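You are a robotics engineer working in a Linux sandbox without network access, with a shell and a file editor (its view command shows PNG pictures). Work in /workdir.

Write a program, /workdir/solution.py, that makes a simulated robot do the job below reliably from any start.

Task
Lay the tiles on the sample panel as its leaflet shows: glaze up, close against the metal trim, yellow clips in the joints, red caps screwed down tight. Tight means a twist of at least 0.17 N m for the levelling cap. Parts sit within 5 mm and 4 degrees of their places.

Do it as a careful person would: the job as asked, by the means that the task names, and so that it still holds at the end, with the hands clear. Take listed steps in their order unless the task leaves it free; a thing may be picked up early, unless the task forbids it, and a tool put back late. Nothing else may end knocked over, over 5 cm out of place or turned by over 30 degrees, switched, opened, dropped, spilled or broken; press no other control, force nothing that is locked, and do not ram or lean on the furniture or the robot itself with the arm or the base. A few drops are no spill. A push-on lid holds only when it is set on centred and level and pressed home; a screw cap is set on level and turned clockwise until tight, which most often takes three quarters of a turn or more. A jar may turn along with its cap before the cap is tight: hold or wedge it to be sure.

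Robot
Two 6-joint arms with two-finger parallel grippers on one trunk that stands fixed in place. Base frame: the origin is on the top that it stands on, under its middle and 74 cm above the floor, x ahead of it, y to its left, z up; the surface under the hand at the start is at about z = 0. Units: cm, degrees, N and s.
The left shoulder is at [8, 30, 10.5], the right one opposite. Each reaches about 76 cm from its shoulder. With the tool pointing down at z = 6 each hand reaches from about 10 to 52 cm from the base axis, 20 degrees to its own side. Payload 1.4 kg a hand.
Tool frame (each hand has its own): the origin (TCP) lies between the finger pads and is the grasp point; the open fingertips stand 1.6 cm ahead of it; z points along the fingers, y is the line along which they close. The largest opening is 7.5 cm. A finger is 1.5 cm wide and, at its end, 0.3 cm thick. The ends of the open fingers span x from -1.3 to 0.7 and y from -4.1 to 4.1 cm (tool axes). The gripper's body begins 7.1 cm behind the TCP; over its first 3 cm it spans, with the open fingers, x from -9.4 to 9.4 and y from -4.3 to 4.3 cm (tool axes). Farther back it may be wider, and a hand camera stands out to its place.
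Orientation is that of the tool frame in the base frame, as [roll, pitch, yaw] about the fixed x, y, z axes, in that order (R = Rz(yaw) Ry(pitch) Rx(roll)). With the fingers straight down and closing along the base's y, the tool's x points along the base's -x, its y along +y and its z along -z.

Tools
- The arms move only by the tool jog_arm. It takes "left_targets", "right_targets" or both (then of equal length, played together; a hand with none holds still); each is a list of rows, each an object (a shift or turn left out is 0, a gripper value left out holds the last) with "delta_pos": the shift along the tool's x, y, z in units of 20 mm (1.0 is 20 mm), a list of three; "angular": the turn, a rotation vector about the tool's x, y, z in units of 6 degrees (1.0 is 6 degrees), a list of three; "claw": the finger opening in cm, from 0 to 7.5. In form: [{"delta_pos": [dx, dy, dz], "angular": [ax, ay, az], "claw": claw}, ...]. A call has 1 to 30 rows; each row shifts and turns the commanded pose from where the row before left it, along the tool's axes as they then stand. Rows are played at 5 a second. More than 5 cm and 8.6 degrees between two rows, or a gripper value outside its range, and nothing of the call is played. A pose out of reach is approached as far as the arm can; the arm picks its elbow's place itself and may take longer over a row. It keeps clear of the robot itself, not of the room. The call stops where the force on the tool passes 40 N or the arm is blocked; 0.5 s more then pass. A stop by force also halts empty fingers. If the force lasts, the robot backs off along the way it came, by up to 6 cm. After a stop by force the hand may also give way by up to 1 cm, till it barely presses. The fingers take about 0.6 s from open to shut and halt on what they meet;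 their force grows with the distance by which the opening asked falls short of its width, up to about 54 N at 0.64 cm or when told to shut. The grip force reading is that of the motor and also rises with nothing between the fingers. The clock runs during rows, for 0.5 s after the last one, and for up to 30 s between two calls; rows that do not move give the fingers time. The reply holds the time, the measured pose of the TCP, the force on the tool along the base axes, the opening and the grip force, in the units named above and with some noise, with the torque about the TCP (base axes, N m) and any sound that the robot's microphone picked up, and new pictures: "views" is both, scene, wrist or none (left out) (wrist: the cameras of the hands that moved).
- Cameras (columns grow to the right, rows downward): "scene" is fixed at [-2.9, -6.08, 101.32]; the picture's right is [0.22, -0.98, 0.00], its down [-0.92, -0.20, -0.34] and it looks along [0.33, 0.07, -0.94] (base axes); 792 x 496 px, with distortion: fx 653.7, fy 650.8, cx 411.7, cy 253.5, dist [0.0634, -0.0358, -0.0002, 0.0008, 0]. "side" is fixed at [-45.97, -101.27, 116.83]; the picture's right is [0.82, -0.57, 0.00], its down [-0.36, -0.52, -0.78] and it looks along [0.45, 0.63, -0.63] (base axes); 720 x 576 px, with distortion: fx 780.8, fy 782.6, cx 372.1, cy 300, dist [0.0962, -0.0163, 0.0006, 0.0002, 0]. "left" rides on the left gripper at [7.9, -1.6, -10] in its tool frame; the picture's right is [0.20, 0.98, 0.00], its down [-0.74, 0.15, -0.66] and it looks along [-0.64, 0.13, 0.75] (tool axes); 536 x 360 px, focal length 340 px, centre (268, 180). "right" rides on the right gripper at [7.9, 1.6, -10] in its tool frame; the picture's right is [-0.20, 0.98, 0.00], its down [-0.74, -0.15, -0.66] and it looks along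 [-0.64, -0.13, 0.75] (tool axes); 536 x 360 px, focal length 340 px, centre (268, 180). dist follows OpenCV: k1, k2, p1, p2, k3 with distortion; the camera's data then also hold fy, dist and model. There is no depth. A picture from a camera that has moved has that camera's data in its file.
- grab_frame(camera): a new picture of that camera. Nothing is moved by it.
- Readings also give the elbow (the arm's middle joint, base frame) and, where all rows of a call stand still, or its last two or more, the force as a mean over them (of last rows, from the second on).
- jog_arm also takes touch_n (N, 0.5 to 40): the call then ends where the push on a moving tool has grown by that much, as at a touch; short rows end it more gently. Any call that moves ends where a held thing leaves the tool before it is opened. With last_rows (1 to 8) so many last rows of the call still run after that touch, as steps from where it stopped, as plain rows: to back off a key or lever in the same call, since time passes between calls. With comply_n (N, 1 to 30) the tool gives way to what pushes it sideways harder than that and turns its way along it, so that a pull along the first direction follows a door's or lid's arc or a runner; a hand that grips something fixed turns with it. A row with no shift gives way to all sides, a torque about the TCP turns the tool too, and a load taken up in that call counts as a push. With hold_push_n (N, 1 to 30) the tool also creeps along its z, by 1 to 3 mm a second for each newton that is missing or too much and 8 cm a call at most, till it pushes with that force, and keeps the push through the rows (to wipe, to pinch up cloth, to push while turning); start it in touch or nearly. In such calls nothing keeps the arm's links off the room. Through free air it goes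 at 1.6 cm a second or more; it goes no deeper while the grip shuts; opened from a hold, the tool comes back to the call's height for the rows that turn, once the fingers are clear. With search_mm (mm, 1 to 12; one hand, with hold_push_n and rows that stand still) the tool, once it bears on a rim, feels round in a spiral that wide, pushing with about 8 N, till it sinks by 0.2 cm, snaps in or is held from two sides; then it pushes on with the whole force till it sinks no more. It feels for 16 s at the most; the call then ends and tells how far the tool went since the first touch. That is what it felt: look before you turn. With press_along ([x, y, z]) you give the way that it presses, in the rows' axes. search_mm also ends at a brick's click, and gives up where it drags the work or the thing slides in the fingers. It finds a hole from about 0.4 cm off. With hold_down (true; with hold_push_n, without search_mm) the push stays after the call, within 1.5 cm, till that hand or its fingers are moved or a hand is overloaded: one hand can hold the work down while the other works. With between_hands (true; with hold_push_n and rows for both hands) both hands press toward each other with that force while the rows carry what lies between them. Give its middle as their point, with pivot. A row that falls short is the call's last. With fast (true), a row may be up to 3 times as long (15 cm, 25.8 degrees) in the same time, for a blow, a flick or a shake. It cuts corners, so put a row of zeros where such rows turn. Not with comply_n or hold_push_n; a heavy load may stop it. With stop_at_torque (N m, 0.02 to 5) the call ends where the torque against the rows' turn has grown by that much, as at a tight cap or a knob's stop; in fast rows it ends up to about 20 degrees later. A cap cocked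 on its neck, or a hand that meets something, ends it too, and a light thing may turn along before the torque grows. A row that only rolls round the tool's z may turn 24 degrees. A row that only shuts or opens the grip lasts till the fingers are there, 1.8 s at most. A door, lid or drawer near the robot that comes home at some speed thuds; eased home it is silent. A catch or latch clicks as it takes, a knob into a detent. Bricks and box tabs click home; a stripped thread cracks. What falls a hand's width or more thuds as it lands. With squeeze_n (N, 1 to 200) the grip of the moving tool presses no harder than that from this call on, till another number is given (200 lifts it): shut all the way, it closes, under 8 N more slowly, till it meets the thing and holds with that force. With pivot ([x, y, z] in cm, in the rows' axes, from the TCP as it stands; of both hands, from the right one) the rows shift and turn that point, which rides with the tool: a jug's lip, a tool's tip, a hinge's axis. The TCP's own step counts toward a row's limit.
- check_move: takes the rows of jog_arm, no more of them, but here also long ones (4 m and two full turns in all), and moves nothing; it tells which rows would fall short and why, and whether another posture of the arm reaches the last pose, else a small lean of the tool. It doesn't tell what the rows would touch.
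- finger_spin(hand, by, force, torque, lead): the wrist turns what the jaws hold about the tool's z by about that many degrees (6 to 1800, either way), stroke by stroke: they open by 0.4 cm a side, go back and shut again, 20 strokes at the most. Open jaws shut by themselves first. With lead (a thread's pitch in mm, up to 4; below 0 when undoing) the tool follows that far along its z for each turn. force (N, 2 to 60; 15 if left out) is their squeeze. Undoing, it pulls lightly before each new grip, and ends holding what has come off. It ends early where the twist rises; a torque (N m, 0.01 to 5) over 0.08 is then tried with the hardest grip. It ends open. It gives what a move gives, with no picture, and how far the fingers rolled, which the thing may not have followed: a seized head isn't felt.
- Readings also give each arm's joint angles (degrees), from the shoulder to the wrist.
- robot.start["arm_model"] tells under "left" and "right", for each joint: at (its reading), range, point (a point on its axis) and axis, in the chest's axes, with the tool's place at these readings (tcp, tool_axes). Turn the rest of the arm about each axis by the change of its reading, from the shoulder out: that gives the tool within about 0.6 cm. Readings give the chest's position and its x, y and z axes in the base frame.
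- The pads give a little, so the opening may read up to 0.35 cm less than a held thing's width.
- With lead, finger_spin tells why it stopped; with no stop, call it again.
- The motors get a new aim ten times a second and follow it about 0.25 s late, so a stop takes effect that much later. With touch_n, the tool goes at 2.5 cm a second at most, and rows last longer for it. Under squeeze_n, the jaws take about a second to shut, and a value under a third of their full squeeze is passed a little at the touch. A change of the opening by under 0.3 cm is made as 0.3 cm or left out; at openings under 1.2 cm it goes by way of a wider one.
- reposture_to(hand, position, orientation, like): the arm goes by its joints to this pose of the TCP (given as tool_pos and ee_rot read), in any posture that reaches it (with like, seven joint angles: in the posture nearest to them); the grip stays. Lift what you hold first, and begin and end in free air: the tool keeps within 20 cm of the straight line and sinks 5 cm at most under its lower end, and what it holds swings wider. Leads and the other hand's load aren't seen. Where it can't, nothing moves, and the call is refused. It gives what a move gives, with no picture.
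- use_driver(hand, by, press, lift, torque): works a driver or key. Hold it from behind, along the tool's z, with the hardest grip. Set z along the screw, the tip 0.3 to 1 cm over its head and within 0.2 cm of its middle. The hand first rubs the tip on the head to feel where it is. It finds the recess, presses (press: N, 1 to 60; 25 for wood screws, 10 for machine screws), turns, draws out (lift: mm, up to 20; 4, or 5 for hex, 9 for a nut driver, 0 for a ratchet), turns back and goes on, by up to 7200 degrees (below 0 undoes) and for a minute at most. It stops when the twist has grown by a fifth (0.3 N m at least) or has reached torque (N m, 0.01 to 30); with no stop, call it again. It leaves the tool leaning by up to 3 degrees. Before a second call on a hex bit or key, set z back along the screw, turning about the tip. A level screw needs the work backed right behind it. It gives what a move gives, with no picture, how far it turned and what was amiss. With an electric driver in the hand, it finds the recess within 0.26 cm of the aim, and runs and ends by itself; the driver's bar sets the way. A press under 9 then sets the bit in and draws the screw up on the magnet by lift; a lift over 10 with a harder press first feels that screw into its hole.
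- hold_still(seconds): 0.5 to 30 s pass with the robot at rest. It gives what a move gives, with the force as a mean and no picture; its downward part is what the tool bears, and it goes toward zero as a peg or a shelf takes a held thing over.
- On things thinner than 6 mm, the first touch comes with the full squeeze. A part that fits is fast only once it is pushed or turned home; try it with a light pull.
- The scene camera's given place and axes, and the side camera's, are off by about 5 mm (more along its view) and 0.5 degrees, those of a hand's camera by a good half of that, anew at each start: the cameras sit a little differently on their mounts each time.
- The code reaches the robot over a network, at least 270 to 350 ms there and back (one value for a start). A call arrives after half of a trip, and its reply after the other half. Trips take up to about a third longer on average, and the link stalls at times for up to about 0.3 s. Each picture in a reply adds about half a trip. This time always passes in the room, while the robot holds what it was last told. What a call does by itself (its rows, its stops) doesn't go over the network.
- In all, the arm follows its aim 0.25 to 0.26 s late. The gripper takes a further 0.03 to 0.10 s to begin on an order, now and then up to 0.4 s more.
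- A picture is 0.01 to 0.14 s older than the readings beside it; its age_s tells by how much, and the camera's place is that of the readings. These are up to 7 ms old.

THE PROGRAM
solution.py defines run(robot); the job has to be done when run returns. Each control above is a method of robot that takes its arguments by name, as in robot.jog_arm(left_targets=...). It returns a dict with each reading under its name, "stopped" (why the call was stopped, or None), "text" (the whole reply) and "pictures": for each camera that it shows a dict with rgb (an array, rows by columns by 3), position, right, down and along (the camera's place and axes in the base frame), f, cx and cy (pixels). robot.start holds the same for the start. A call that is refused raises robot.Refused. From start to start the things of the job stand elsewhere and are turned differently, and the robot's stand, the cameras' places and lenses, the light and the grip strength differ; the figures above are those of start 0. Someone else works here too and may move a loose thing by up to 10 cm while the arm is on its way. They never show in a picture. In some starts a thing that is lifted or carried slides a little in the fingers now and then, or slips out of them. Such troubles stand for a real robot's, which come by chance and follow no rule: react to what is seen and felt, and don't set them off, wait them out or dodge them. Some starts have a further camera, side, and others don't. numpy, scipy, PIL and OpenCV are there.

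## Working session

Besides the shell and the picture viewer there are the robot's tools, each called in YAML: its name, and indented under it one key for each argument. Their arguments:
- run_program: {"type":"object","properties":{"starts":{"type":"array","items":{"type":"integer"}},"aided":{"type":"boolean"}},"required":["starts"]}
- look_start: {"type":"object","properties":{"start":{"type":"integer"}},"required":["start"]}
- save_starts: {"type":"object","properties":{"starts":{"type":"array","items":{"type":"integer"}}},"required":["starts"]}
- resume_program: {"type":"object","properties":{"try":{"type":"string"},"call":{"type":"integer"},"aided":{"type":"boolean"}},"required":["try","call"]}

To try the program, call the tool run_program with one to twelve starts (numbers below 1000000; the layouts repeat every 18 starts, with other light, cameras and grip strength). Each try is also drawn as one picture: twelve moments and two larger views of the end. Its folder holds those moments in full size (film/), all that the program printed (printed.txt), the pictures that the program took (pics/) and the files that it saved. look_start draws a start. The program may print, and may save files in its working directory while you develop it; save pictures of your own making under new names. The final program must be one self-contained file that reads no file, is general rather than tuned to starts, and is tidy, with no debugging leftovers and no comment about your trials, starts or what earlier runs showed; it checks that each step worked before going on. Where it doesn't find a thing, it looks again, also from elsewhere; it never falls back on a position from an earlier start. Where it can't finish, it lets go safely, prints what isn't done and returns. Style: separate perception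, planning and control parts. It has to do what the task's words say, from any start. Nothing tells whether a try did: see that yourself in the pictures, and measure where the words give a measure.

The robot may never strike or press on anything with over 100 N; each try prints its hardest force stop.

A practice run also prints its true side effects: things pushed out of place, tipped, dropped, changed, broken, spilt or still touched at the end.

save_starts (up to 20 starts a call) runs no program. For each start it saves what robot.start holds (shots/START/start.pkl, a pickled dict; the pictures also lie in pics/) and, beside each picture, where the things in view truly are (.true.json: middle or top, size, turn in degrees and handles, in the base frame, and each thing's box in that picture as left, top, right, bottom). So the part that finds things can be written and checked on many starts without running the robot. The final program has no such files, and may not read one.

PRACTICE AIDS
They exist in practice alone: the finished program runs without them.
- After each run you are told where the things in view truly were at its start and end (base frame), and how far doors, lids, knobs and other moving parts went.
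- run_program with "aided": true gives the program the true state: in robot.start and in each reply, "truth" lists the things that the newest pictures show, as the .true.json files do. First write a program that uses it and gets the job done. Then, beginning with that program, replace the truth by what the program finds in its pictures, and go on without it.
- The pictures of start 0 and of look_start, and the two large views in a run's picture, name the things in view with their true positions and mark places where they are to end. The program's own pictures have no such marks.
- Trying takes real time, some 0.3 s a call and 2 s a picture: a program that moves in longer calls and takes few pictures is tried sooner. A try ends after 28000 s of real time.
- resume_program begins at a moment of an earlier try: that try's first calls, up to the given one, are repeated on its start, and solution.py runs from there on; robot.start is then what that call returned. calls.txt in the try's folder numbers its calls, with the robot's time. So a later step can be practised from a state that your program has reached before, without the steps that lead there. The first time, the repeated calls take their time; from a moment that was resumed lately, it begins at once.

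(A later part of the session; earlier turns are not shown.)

```bash
cd /workdir; cat src/40_state.py
```

```text
# ======================================================================================
# Perception: what is known of the arms and the bench
# ======================================================================================

class Setback(Exception):
    """A step did not work; it may be tried again after a new look."""


# A fit or a choice that has nothing to go on is handled like any other setback.
SETBACKS = (Setback, ValueError, cv2.error)


class Calibration:
    """A Kalman filter over the panel's place and over what each arm's readings miss: for each
    joint an offset and a give under the hand's weight, a shift of the arm's base, a misfit of the
    hand on the wrist, and a small drift of the tool that fades as it travels. Its frame is the
    scene camera's base frame."""

    OFFSETS, GIVES, BASE, WRIST, DRIFT = slice(0, 6), slice(6, 12), slice(12, 15), slice(15, 21), slice(21, 27)
    ARM = {"left": np.arange(27), "right": np.arange(27, 54)}
    PANEL = np.arange(54, 57)
    GIVE = np.array([0, 0.01, 0.02, 0.075, 0.08, 0.05]) * DEG
    DRIFT_SPREAD = np.r_[[0.1] * 3, [0.25 * DEG] * 3]
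    HAND_MASS_AT, USUAL_LEVERS = (-3, 0, -10), np.array([0, 35, 24, 0, 0, 0])

    def __init__(self, start):
        self.chains = {hand: Chain(start, hand) for hand in HANDS}
        arm = np.r_[np.zeros(6), self.GIVE, np.zeros(15)]
        doubt = np.r_[np.array([0.7, 0.6, 0.6, 2.5, 2, 2]) * DEG, 0.3 * self.GIVE + 0.01 * DEG, 1.3, 1.3, 0.3,
                      [0.15] * 3, [0.3 * DEG] * 3, self.DRIFT_SPREAD]
        self.state = np.r_[arm, arm, np.zeros(3)]
        self.covariance = np.diag(np.r_[doubt, doubt, np.zeros(3)] ** 2)
        self.last_seen_from = {hand: np.eye(4) for hand in HANDS}

    def panel(self, state=None):
        x, y, yaw = (self.state if state is None else state)[self.PANEL]
        return flat_pose((x, y, 0), yaw)

    def place_panel(self, pose):
        self.state[self.PANEL] = pose[0, 3], pose[1, 3], yaw_of(pose)
        self.covariance[self.PANEL] = self.covariance[:, self.PANEL] = 0
        self.doubt_panel(0.4, 1.2 * DEG)

    def doubt_panel(self, shift, turn):
        """Allows for the panel having slid, and having turned about its middle."""
        swing = turn * np.r_[np.cross(EZ, -self.panel()[:3, :3] @ PANEL_MIDDLE)[:2], 1]
        self.covariance[np.ix_(self.PANEL, self.PANEL)] += np.diag([shift ** 2, shift ** 2, 0]) + np.outer(swing, swing)

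    def bends(self, hand, angles, state=None):
        """By how much the joints truly stand off these readings."""
        arm = (self.state if state is None else state)[self.ARM[hand]]
        pose, points, axes = self.chains[hand].forward(angles)
        levers = self.chains[hand].jacobian(make_pose(apply(pose, self.HAND_MASS_AT)), points, axes)[2]
        return arm[self.OFFSETS] - arm[self.GIVES] * (levers + self.USUAL_LEVERS)

    def tool(self, hand, angles, reading=None, state=None):
        """The tool's true pose at these joint readings; its own reading is finer than theirs."""
        arm, chain = (self.state if state is None else state)[self.ARM[hand]], self.chains[hand]
        pose = chain.forward(angles + self.bends(hand, angles, state))[0]
        if reading is not None:
            pose = pose @ inv(chain.forward(angles)[0]) @ reading
        return shifted(nudged(pose @ nudged(np.eye(4), arm[self.WRIST]), arm[self.DRIFT]), arm[self.BASE])

    def angles_for(self, hand, tool, seed=None):
        """The joint readings at which the tool is truly at this pose, limits aside, or None."""
        arm = self.state[self.ARM[hand]]
        flange = nudged(shifted(tool, -arm[self.BASE]), -arm[self.DRIFT]) @ inv(nudged(np.eye(4), arm[self.WRIST]))
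        true = self.chains[hand].inverse(flange, seed)
        return None if true is None else true - self.bends(hand, true - self.bends(hand, true))

    def arrive(self, hand, reading):
        """Lets the drift fade for the way that the tool has come since its last look."""
        way = step_between(self.last_seen_from[hand], reading)
        kept = 0.95 * np.exp(-norm(way[:3]) / 20 - norm(way[3:]) / (70 * DEG))
        drift = self.ARM[hand][self.DRIFT]
        self.state[drift] *= kept
        self.covariance[drift] *= kept
        self.covariance[:, drift] *= kept
        self.covariance[drift, drift] += (1 - kept ** 2) * self.DRIFT_SPREAD ** 2
        self.last_seen_from[hand] = reading

    def slopes(self, hand, angles):
        """How the panel's pose, as seen from the hand, changes with each part of the state."""
        tool, panel = self.tool(hand, angles), self.panel()
        slopes = np.zeros((6, len(self.state)))
        for i in np.r_[self.ARM[hand], self.PANEL]:
            state = self.state.copy()
            state[i] += 1e-5
            seen = tool @ inv(self.tool(hand, angles, None, state)) @ self.panel(state)
            slopes[:, i] = step_between(panel, seen) / 1e-5
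        return slopes

    def expected_spread(self, slopes):
        return slopes @ self.covariance @ slopes.T

    def surprise(self, slopes, seen):
        step = step_between(self.panel(), seen)
        return step @ np.linalg.solve(self.expected_spread(slopes), step)

    def absorb(self, hand, angles, slopes, fit):
        """Takes in a fit of the panel that was made with the expected spread as its prior."""
        expected, tool = self.expected_spread(slopes), self.tool(hand, angles)
        gain = self.covariance @ slopes.T @ inv(expected)
        for _ in range(3):
            self.state += gain @ step_between(tool @ inv(self.tool(hand, angles)) @ self.panel(), fit.pose)
        self.covariance -= gain @ (expected - fit.covariance) @ gain.T
        self.covariance = (self.covariance + self.covariance.T) / 2


class Part:
    """A tile, clip or cap. It is sure once a hand's camera has measured its pose."""

    def __init__(self, kind, pose, sure=False):
        self.kind, self.pose, self.sure = kind, pose, sure
        self.slot, self.held, self.grips_tried = None, False, []

    @property
    def middle(self):
        return apply(self.pose, self.kind.middle)

    @property
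    def loose(self):
        return self.slot is None and not self.held


class Bench:
    """Where the board, the panel and the parts are."""

    def __init__(self, calibration):
        self.calibration, self.board, self.parts = calibration, np.eye(4), []

    @property
    def panel(self):
        return self.calibration.panel()

    def loose(self, kind):
        return [part for part in self.parts if part.kind is kind and part.loose]

    def carry_along(self, former_panel):
        """Moves what lies on the panel with it, after the panel's pose has changed."""
        for part in self.parts:
            if part.slot is not None:
                part.pose = self.panel @ inv(former_panel) @ part.pose

    def in_work_area(self, places):
        local = (np.asarray(places)[..., :2] - self.board[:2, 3]) @ self.board[:2, :2]
        return ((local > BOARD[0][:2] - (26, 6)) & (local < BOARD[1][:2] + (5, 6))).all(-1)

    def on_panel(self, point, margin=0.0):
        local = apply(inv(self.panel), point)[:2]
        return bool((local > PANEL_LOW[:2] - margin).all() and (local < PANEL_HIGH[:2] + margin).all())

    def on_rack(self, part):
        """Whether a tile lies squarely on a rack."""
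        local = inv(self.board) @ part.pose
        return (part.kind.shape == "tile" and abs(local[0, 1]) < 0.12
                and np.abs(local[1, 3] - np.array(RACKS)).min() < 1.5
                and np.abs(local[0, 3] - np.array(RACK_PLACES)).min() < 1.5)

    def taken(self, kind, places):
        """Where a part of this kind would be one that is laid already."""
        reach, taken = np.maximum(kind.corners.max(0)[:2] * (0.8, 0.6), 1.5), False
        for part in self.parts:
            if part.kind is kind and part.slot is not None:
                taken = taken | (np.abs((places[..., :2] - part.pose[:2, 3]) @ part.pose[:2, :2]) < reach).all(-1)
        return taken

    def offset(self, slot, part):
        """How far a part is off a slot, in the panel's frame: its shift and its turn."""
        local = inv(self.panel) @ part.pose
        return local[:3, 3] - slot.pose[:3, 3], (yaw_of(local) + np.pi / 2) % np.pi - np.pi / 2

    def faces(self, but=None):
        """The boxes on whose top a part may lie."""
        boxes = [(self.board, *size) for size in (BOARD, *RAILS)]
        boxes += [(self.panel, *size) for size in (*TRIMS, (PANEL_LOW, np.r_[PANEL_HIGH[:2], RIB_TOP]))]
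        return boxes + [(part.pose, *standing(TILE)) for part in self.parts
                        if part.kind.shape == "tile" and part is not but and part.sure and not part.held]

    def heights(self, places, but=None):
        """The height of the topmost face at each place."""
        places = np.asarray(places, np.float32)[..., :2]
        heights = np.zeros(places.shape[:-1], np.float32)
        for pose, low, high in self.faces(but):
            local = (places - pose[:2, 3]) @ pose[:2, :2]
            inside = ((local > low[:2]) & (local < high[:2])).all(-1)
            heights = np.maximum(heights, inside * (pose[2, 3] + high[2] + local @ pose[2, :2]))
        return heights

    def unsunk(self, part):
        """A part's pose, raised if it was measured a little below all the faces under it."""
        corners = apply(part.pose, part.kind.corners)
        return shifted(part.pose, np.clip(self.heights(corners, part).min() - corners[:, 2].min(), 0, 0.6) * EZ)

    def levels_near(self, pose, kind, but=None):
        """The heights of the faces that a part at about this pose may stand on."""
        levels = np.unique(self.heights(apply(pose, footprint(kind)), but).round(2))
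        return [*levels, *[SLAB_TOP] * (kind is CLIP and self.on_panel(pose[:3, 3]))]

    def resting_steps(self, tile, steps):
        """Completes level steps from a tile's flat pose with the rise and tilt at which it would rest."""
        pose, points = flat_pose(tile.pose[:3, 3], yaw_of(tile.pose)), footprint(tile.kind)
        arms = (points @ pose[:3, :3].T)[None]
        turns = steps[:, 5, None, None]
        places = pose[:3, 3] + steps[:, None, :3] + np.cos(turns) * arms + np.sin(turns) * np.cross(EZ, arms)
        heights = self.heights(places, tile)
        slopes = np.array(list(itertools.product((0, -5, 5, -10, 10, -16, 16, -24, 24, -32, 32),
                                                 (0, -3, 3, -6, 6, -9, 9, -12, 12, -16, 16, -20, 20)))) * DEG
        middles = np.array([(heights - (points[:, :2] @ np.sin(slope)).astype(np.float32)).max(1) for slope in slopes])
        best = (middles + 0.3 * norm(slopes, axis=1)[:, None]).argmin(0)
        tilts = np.c_[slopes[best, 1], -slopes[best, 0], 0 * best] @ pose[:3, :3].T
        rises = middles[best, np.arange(len(steps))] - pose[2, 3]
        return pose, steps + np.c_[np.outer(rises, EZ), tilts]

    def blockers(self, but=None, panel=None):
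        """The boxes that may hide something from a camera, if need be with the panel at another pose."""
        move = np.eye(4) if panel is None else panel @ inv(self.panel)
        boxes = [(move @ self.panel, *size) for size in (*TRIMS, (PANEL_LOW + 0.15, PANEL_HIGH - 0.15))]
        for part in self.parts:
            if part is not but and (part.sure or part.kind.shape == "tile"):
                pose = part.pose if part.held else move @ part.pose
                boxes += [(pose, low - 0.04, high + 0.04) for low, high in part.kind.boxes]
        return boxes

    def note(self, kind, pose, sure):
        """Enters a loose part, in place of one of its kind that was thought to be about there."""
        middle = apply(pose, kind.middle)
        near = [part for part in self.loose(kind) if norm((part.middle - middle)[:2]) < 2.2]
        if not near:
            self.parts.append(Part(kind, pose, sure))
            return self.parts[-1]
        part = min(near, key=lambda part: norm(part.middle - middle))
        turned = kind.shape == "tile" and abs(part.pose[:3, 0] @ pose[:3, 1]) > 0.12
        if sure or turned or not part.sure or norm((part.middle - middle)[:2]) > 1.5:
            part.pose, part.sure = pose, sure
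        return part


class Eyes:
    """Takes pictures and keeps the calibration and the bench up to date with them."""

    HELD_SPREAD = {"tile": spread((0.5, 0.1, 0.12), np.array([2, 3, 1.2]) * DEG),
                   "clip": spread((0.3, 0.15, 0.15), np.array([1, 1.5, 1.5]) * DEG),
                   "cap": spread((0.4, 0.12, 0.2), np.array([1.5, 2.5, 1]) * DEG)}

    def __init__(self, link, bench):
        self.link, self.bench, self.calibration = link, bench, bench.calibration
        pictures = link.robot.start["pictures"]
        self.given_mounts = {hand: inv(link.tools[hand]) @ View(pictures[hand]).pose for hand in HANDS}
        self.mounts, self.finger_views = dict(self.given_mounts), {hand: [] for hand in HANDS}

    def learn_mount(self, arm, picture):
        view = View(picture, arm.opening)
        view.pose = self.given_mounts[arm.hand]
        self.finger_views[arm.hand].append(view)
        mount = camera_mount(self.finger_views[arm.hand])
        if mount is not None:
            self.mounts[arm.hand] = mount

    def look(self, arm, learn_mount=False):
        """A hand's view, posed on the bench. Measures the part in the hand and the panel on the way."""
        picture = self.link.picture(arm.hand)
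        if learn_mount:
            self.learn_mount(arm, picture)
        view = View(picture, arm.opening)
        view.pose = self.mounts[arm.hand]
        view.mask_gripper(np.eye(4))
        if arm.load is not None:
            self.measure_load(arm, view)
        self.calibration.arrive(arm.hand, arm.reading)
        view.pose = arm.tool @ self.mounts[arm.hand]
        view.shows_panel = self.measure_panel(arm, view)
        if arm.load is not None:
            arm.load.pose = view.pose @ inv(self.mounts[arm.hand]) @ arm.in_hand
        return view

    def measure_load(self, arm, view):
        kind = arm.load.kind
        edges, doubt = part_edges(kind), self.HELD_SPREAD[kind.shape]
        fit = fit_part(view, kind, arm.in_hand, doubt, reach=8)
        if fit.share < 0.85 or kind.shape == "tile":
            steps = step_grid((2.4, 0.2), None, (0.8, 0.2), None, (16 * DEG, 2 * DEG), None)
            start = search_edges(view, edges, arm.in_hand, steps)
            other = fit_part(view, kind, start, doubt, reach=6)
            fit = other if other.merit > fit.merit + 12 else fit
        if fit.share < 0.5 or fit.agreed < 15:
            raise Setback(f"the {kind.name} is not seen in the hand")
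        arm.in_hand = fit.pose
        view.load_fit = fit  #dev

    def open_edges(self, view, pose):
        """The edges of the panel that nothing hides if it has this pose."""
        blockers, edges = self.bench.blockers(panel=pose), []
        for points, directions, cue in panel_edges(view, pose):
            keep = ~hidden(view.pose[:3, 3], apply(pose, points), blockers)
            edges.append((points[keep], directions[keep], cue))
        return edges

    def measure_panel(self, arm, view):
        """Fits the panel if enough of it shows, and corrects the calibration and the view's pose."""
        calibration, former = self.calibration, self.bench.panel
        if arm.load is not None:
            arm.load.pose = arm.tool @ arm.in_hand
        shown = sum(view.shows(apply(former, edge[0])).sum() for edge in self.open_edges(view, former))
        if shown < 30:
            return False
        slopes = calibration.slopes(arm.hand, arm.angles)
        expected = calibration.expected_spread(slopes)
        wide = expected + spread(1.0, 1.5 * DEG)

        def fit_from(start, doubt):
            return fit_edges([view], self.open_edges, former, doubt, start=start)

        def merit(fit):
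            return fit.merit - 2 * min(calibration.surprise(slopes, fit.pose), 35)

        fits = [fit_from(former, expected)]
        for aside in (0.25, -0.25, 0.5, -0.5):
            if max(fit.share for fit in fits) < 0.9 and shown >= 70:
                fits.append(fit_from(former @ make_pose(aside * EY), expected + spread(0.2, 0.2 * DEG)))
        if max(fit.share for fit in fits) < 0.9 and shown >= 70:
            steps = step_grid((1.2, 0.3), (1.6, 0.08), None, None, None, None)
            fits.append(fit_from(search_edges(view, self.open_edges, former, steps, span=2), wide))
        if max(fit.share for fit in fits) < 0.8 and shown >= 70:
            parts = [apply(part.pose, piece) for part in self.bench.parts if not part.loose
                     for piece in part.kind.pieces]
            start = search_panel(view, former, view.cover(parts, 4))
            fits += [] if start is None else [fit_from(start, wide)]
        best = max(fits, key=merit)
        slide = self.slide(view, best.pose, expected)
        if abs(slide) > 0.25:
            best = fit_from(best.pose @ make_pose(slide * EX), wide)
        view.panel_fit = best  #dev
        if best.share < 0.62 + 0.25 * np.exp(-best.agreed / 60) or best.agreed < (25 if best is fits[0] else 60):
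            return False
        if calibration.surprise(slopes, best.pose) > 30:
            calibration.doubt_panel(1.0, 3 * DEG)
        calibration.absorb(arm.hand, arm.angles, slopes, fit_from(best.pose, calibration.expected_spread(slopes)))
        self.bench.carry_along(former)
        view.pose = arm.tool @ self.mounts[arm.hand]
        return True

    def slide(self, view, pose, expected):
        """How far along its ribs the panel lies from a fitted pose. The ribs themselves do not tell,
        and the trim's two rims look alike."""
        slides, way, former = np.arange(-3.5, 3.5, 0.04), pose[:3, 0], self.bench.panel
        blockers = self.bench.blockers(panel=pose)
        scores = slide_scores(view, pose, slides, blockers)
        for part in self.bench.parts:
            if part.kind.shape == "tile" and part.slot is not None and part.slot.done:
                scores += glaze_scores(view, part.kind, pose @ inv(former) @ part.pose, way, slides, blockers)
        offsets = slides + (pose - former)[:3, 3] @ way
        return slides[np.argmax(scores - np.minimum(offsets ** 2 / (way @ expected[:3, :3] @ way), 12))]

    def shown_share(self, view, part, pose=None):
        """How much of a part's outline lies in the free part of the view."""
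        pose = part.pose if pose is None else pose
        points = apply(pose, np.vstack([edge[0] for edge in part_edges(part.kind)(view, pose)]))
        return (view.shows(points) & ~hidden(view.pose[:3, 3], points, self.bench.blockers(part))).mean()

    def settled(self, view, part, fit):
        """The fit with the part flat on the face under it, if that suits the picture as well."""
        level = min(self.bench.levels_near(fit.pose, part.kind, part), key=lambda level: abs(level - fit.pose[2, 3]))
        if tilt_of(fit.pose) > (3 if part.kind.shape == "tile" else 9) * DEG or abs(level - fit.pose[2, 3]) > 0.7:
            return fit
        flat = flat_pose(view.on_level(view.project(fit.pose[:3, 3]), level), yaw_of(fit.pose))
        doubt = spread((0.5, 0.5, 0.03 if view.shows_panel else 0.1), np.array([0.3, 0.3, 5]) * DEG)
        other = fit_part(view, part.kind, flat, doubt, self.bench.blockers(part), reach=4)
        return other if other.agreed >= 0.85 * fit.agreed else fit

    def measure(self, view, part):
        """Measures a loose part that is about where it is thought to be."""
        blockers, within = self.bench.blockers(part), 0.75 if part.sure else 2.0
        turn = None if part.kind is CAP else (6 * DEG, 1.5 * DEG) if part.sure else (10 * DEG, 2 * DEG)
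        start, steps = part.pose, step_grid(*[(within, 0.15 if part.sure else 0.2)] * 2, None, None, None, turn)
        if part.kind.shape == "tile" and not part.sure:
            start, steps = self.bench.resting_steps(part, steps)
        start = search_edges(view, part_edges(part.kind, blockers), start, steps, blockers)
        fit = fit_part(view, part.kind, start, spread((0.5, 0.5, 0.3), np.array([3, 3, 5]) * DEG), blockers)
        fit = self.settled(view, part, fit)
        view.part_fit = fit  #dev
        least = 0.72 if part.kind.shape == "tile" else 0.6
        if fit.share < least or fit.agreed < 25 or self.bench.taken(part.kind, fit.pose[:3, 3]):
            return False
        part.pose, part.sure = fit.pose, True
        return True

    def locate(self, view, part, within):
        """Measures a part that stands level on the panel, up to so far along the panel's axes from
        where it is thought to be. Gives the deviations that remain along these axes."""
        blockers, axes = self.bench.blockers(part), np.kron(np.eye(2), self.bench.panel[:3, :3])
        turn = None if part.kind is CAP else (6 * DEG, 1.5 * DEG)
        steps = step_grid(*[(distance, 0.12) for distance in within], None, None, turn) @ axes.T
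        doubt = axes @ spread(0.02 + 0.7 * np.array(within), np.array([0.1, 0.1, 5]) * DEG) @ axes.T
        starts = part.pose, search_edges(view, part_edges(part.kind, blockers), part.pose, steps, blockers)
        fit = max((fit_part(view, part.kind, start, doubt, blockers, reach=5, noise=1.9) for start in starts),
                  key=lambda fit: fit.merit)
        view.part_fit = fit  #dev
        if fit.share < (0.45 if part.kind.shape == "tile" else 0.55) or fit.agreed < 12:
            return np.full(3, np.inf)
        part.pose = flat_pose(np.r_[fit.pose[:2, 3], (fit if within[2] else part).pose[2, 3]], yaw_of(fit.pose))
        return np.sqrt(np.diag(axes.T @ fit.covariance @ axes)[:3])

    def unexplained(self, view, kind, margin):
        """The kind's colour in the view, without the parts that are laid or held."""
        mask = colour_mask(view, kind)
        for part in self.bench.parts:
            if part.kind is kind and not part.loose:
                mask &= ~silhouette(view, kind, part.pose, margin)
        return mask

    def grounded(self, view, place):
        """Follows the ray through a place to 1.3 cm over the face under it. Gives that face's point."""
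        pixel = view.project(place)
        for level in (TILE_TOP, RIB_TOP, RACK_TOP, BOARD_TOP, 0.0):
            place = view.on_level(pixel, level + 1.3)
            if self.bench.heights(place) > level - 0.3:
                break
        return place - 1.3 * EZ

    def detect(self, view):
        """Measures each loose clip and cap that a hand's view shows whole."""
        for kind in (CLIP, CAP):
            for patch, place, area in blobs(view, self.unexplained(view, kind, 6), 2.0):
                if not (1.5 < area < 40 and norm(place - view.pose[:3, 3]) < 27 and self.bench.in_work_area(place)):
                    continue
                place = self.grounded(view, place)
                near = min(self.bench.loose(kind), key=lambda part: norm(part.middle - place), default=None)
                near = near if near is not None and norm((near.middle - place)[:2]) < 3 else Part(kind, np.eye(4))
                fit, quality = fit_blob(view, kind, patch, place[2], self.bench.blockers(near))
                if quality > 0.78 and self.shown_share(view, near, fit.pose) > 0.8:
                    self.bench.note(kind, self.settled(view, near, fit).pose, True)

    def scene(self, picture, arms):
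        view = View(picture)
        for arm in arms:
            view.free[view.cover(arm.hulls())] = 0
        return view

    def find_panel(self, view, anew):
        """Takes the panel's pose from the scene picture, anew or if it is clearly no longer where it was."""
        pose, quality = find_panel(view)
        former = self.bench.panel
        if anew and quality < 0.2:
            raise Setback("the panel is not seen")
        if anew or quality > 0.3 and norm(apply(pose, PANEL_MIDDLE) - apply(former, PANEL_MIDDLE)) > 2.5:
            self.calibration.place_panel(pose)
            self.bench.carry_along(former)

    def find_loose_parts(self, view):
        """Makes the list of loose parts agree with the scene picture."""
        bench, found = self.bench, []
        for kind in KINDS:
            missing = kind.count - sum(part.kind is kind and not part.loose for part in bench.parts)
            poses = itertools.islice(self.sightings(view, kind), missing + (kind.shape != "tile"))
            seen = [bench.note(kind, pose, False) for pose in poses]
            found += seen + [part for part in bench.loose(kind) if part not in seen][:max(0, missing - len(set(seen)))]
        bench.parts = [part for part in bench.parts if part in found or not part.loose]

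    def sightings(self, view, kind):
        """Rough poses of what may be loose parts of a kind, the likeliest first."""
        return self.loose_tiles(view, kind) if kind.shape == "tile" else self.loose_patches(view, kind)

    def loose_tiles(self, view, kind):
        def likelihood(places):
            expected = np.any([norm(places - part.middle[:2], axis=-1) < 10 for part in self.bench.loose(kind)], 0)
            return (1 + 0.6 * expected) * self.bench.in_work_area(places) * (1 - self.bench.taken(kind, places))

        for pose in find_tiles(view, kind, likelihood):
            if self.bench.on_rack(Part(kind, pose)):
                yield pose
                continue
            known = min(self.bench.loose(kind), key=lambda part: norm(part.middle - pose[:3, 3]), default=None)
            known = known if known is not None and norm((known.middle - pose[:3, 3])[:2]) < 2.2 else None
            level = np.percentile(self.bench.heights(apply(pose, footprint(kind)), known), 96)
            glaze = view.on_level(view.project(pose[:3, 3] + TILE[2] * EZ), level + TILE[2])
            yield make_pose(glaze - TILE[2] * EZ, pose[:3, :3])

    def loose_patches(self, view, kind):
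        places = [self.grounded(view, place) for _, place, area in blobs(view, self.unexplained(view, kind, 4), 1.5)
                  if 2.2 < area < 30 and self.bench.in_work_area(place)]
        laid = [part.middle for part in self.bench.parts if part.kind is kind and part.slot is not None]
        places = [place for place in places if all(norm((place - middle)[:2]) > 3 for middle in laid)]
        in_front = apply(self.bench.board, PANEL_MIDDLE - 12 * EX)
        return map(make_pose, sorted(places, key=lambda place: norm(place - in_front)))
```

```bash
cd /workdir; cat dev/x7.py dev/x5.py dev/mkck.py dev/ck.py; cat dev/build.py; cat dev/x1.py | head -80
```

```text
# practice only: lets go of parts on the way, to exercise the recovery
RNG=[None];ARMED=[None];DID=set()
_fill2=Job.fill
def fill2(self,slot):
    i=self.slots.index(slot)
    if RNG[0] is None:RNG[0]=np.random.default_rng(int(abs(self.bench.panel[1,3])*1e4)+0*7)
    ARMED[0]=None
    if i not in DID:
        DID.add(i);u=RNG[0].random()
        if u<(.55 if slot.kind.shape=='tile' else .2):ARMED[0]='air'
    _fill2(self,slot)
Job.fill=fill2
_play=Arm.play
def play(self,commands,claw=None,claw_row=0,**o):
    if ARMED[0]=='air' and self.load is not None and len(commands)>9 and sys._getframe(4).f_code.co_name=='bring':
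        ARMED[0]=None;k=int(RNG[0].integers(3,len(commands)));P_('TESTDROP',self.load.kind.name,k,len(commands))
        _play(self,commands[:k],min(self.opening+1.2,WIDEST),max(0,k-2));self.command=self.reading
        if self.load is not None:self.let_go(sure=False)
        return 'test: the held thing left the tool'
    return _play(self,commands,claw,claw_row,**o)
Arm.play=play
_feel2=Arm.feel
def feel2(self,tool,d):
    if ARMED[0]=='ribs':
        ARMED[0]=None;P_('TESTDROP on ribs');self.grip(5.7);self.let_go(sure=False);raise Setback('test drop')
    return _feel2(self,tool,d)
Arm.feel=feel2


def run(robot):
    job=make_job(robot)
    try:
        try:
            if not RESUME:job.persist(job.prepare);checkpoint('prepared')
            for count in range(len(job.slots)):job.persist(job.fill_all,job.slots[:count+1])
        except Setback as s:print('Giving up',s)
        job.leave();print('done',sum(s.done for s in job.slots))
    except Exception:P_(traceback.format_exc())
    dump()


def run(robot):
    job=make_job(robot)
    try:
        try:
            job.upset=True
            for count in range(len(job.slots)):job.persist(job.fill_all,job.slots[:count+1])
        except Setback as s:print('Giving up',s)
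        job.leave();print('done',sum(s.done for s in job.slots))
    except Exception:P_(traceback.format_exc())
    dump()
# mkck.py run call : a checkpoint for any call, from the last one before it
import pickle,sys,glob
d='/workdir/runs/'+sys.argv[1];n=int(sys.argv[2]);tr=pickle.load(open(d+'/trace.pkl','rb'))
f=max((f for f in glob.glob(d+'/ck_*.pkl') if int(f[-7:-4])<=n),key=lambda f:int(f[-7:-4]));c=pickle.load(open(f,'rb'))
for m,ctl,k,r,cm in tr:
    if m<=n:c['readings'].update({a:b for a,b in r.items() if a!='truth'})
    if m==n+1:c['arms']={h:(cm[h],v[1]*0,None,v[3]) for h,v in c['arms'].items()}
c['calls']=n;pickle.dump(c,open('/tmp/ck.pkl','wb'));print(f)
from lib import *
def load_ck(path):
    d=pickle.load(open(path,'rb'));cal=Calibration(d['start']);b=Bench(cal)
    cal.state,cal.covariance,cal.last_seen_from,b.board=d['state'],d['cov'],d['seen'],d['board']
    slots=leaflet()
    for s,v in zip(slots,d['slots']):vars(s).update(v)
    for k,v,s in d['parts']:
        p=Part(KINDS[k],v['pose']);vars(p).update(v);b.parts.append(p)
        if s is not None:p.slot=slots[s];p.slot.part=p
    return d,cal,b,slots,Planner(b)
def view_from_file(d,cal,path,hand,opening=7.5):
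    pic=json.load(open(path+'.json'));pic['rgb']=cv2.imread(path+'.png')[...,::-1]
    v=View(pic,opening);reading=v.pose@inv(d['given'][hand]);ang=cal.chains[hand].inverse(reading)
    v.pose=d['mounts'][hand];v.mask_gripper(np.eye(4));v.pose=cal.tool(hand,ang,reading)@d['mounts'][hand];v.shows_panel=False
    return v
import sys,glob,base64,zlib
# build.py final | build.py script.py [checkpoint.pkl]
s=''.join(open(f).read() for f in sorted(glob.glob('/workdir/src/*.py'))).rstrip()+'\n'
if sys.argv[1]=='final':s=''.join(l for l in s.splitlines(True) if '#dev' not in l)
else:
    s+='\nRESUME=%r\n'%(base64.b64encode(zlib.compress(open(sys.argv[2],'rb').read())).decode() if len(sys.argv)>2 else None)
    s+=open('/workdir/dev/hook.py').read()+open(sys.argv[1]).read()
compile(s,'s','exec');open('/workdir/solution.py','w').write(s)


def run(robot):
    job=make_job(robot)
    try:
        try:
            if not RESUME:job.persist(job.prepare);checkpoint('prepared')
            for count in range(len(job.slots)):job.persist(job.fill_all,job.slots[:count+1])
        except Setback as s:print('Giving up',s)
        job.leave();print('done',sum(s.done for s in job.slots))
    except Exception:P_(traceback.format_exc())
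    dump()
```

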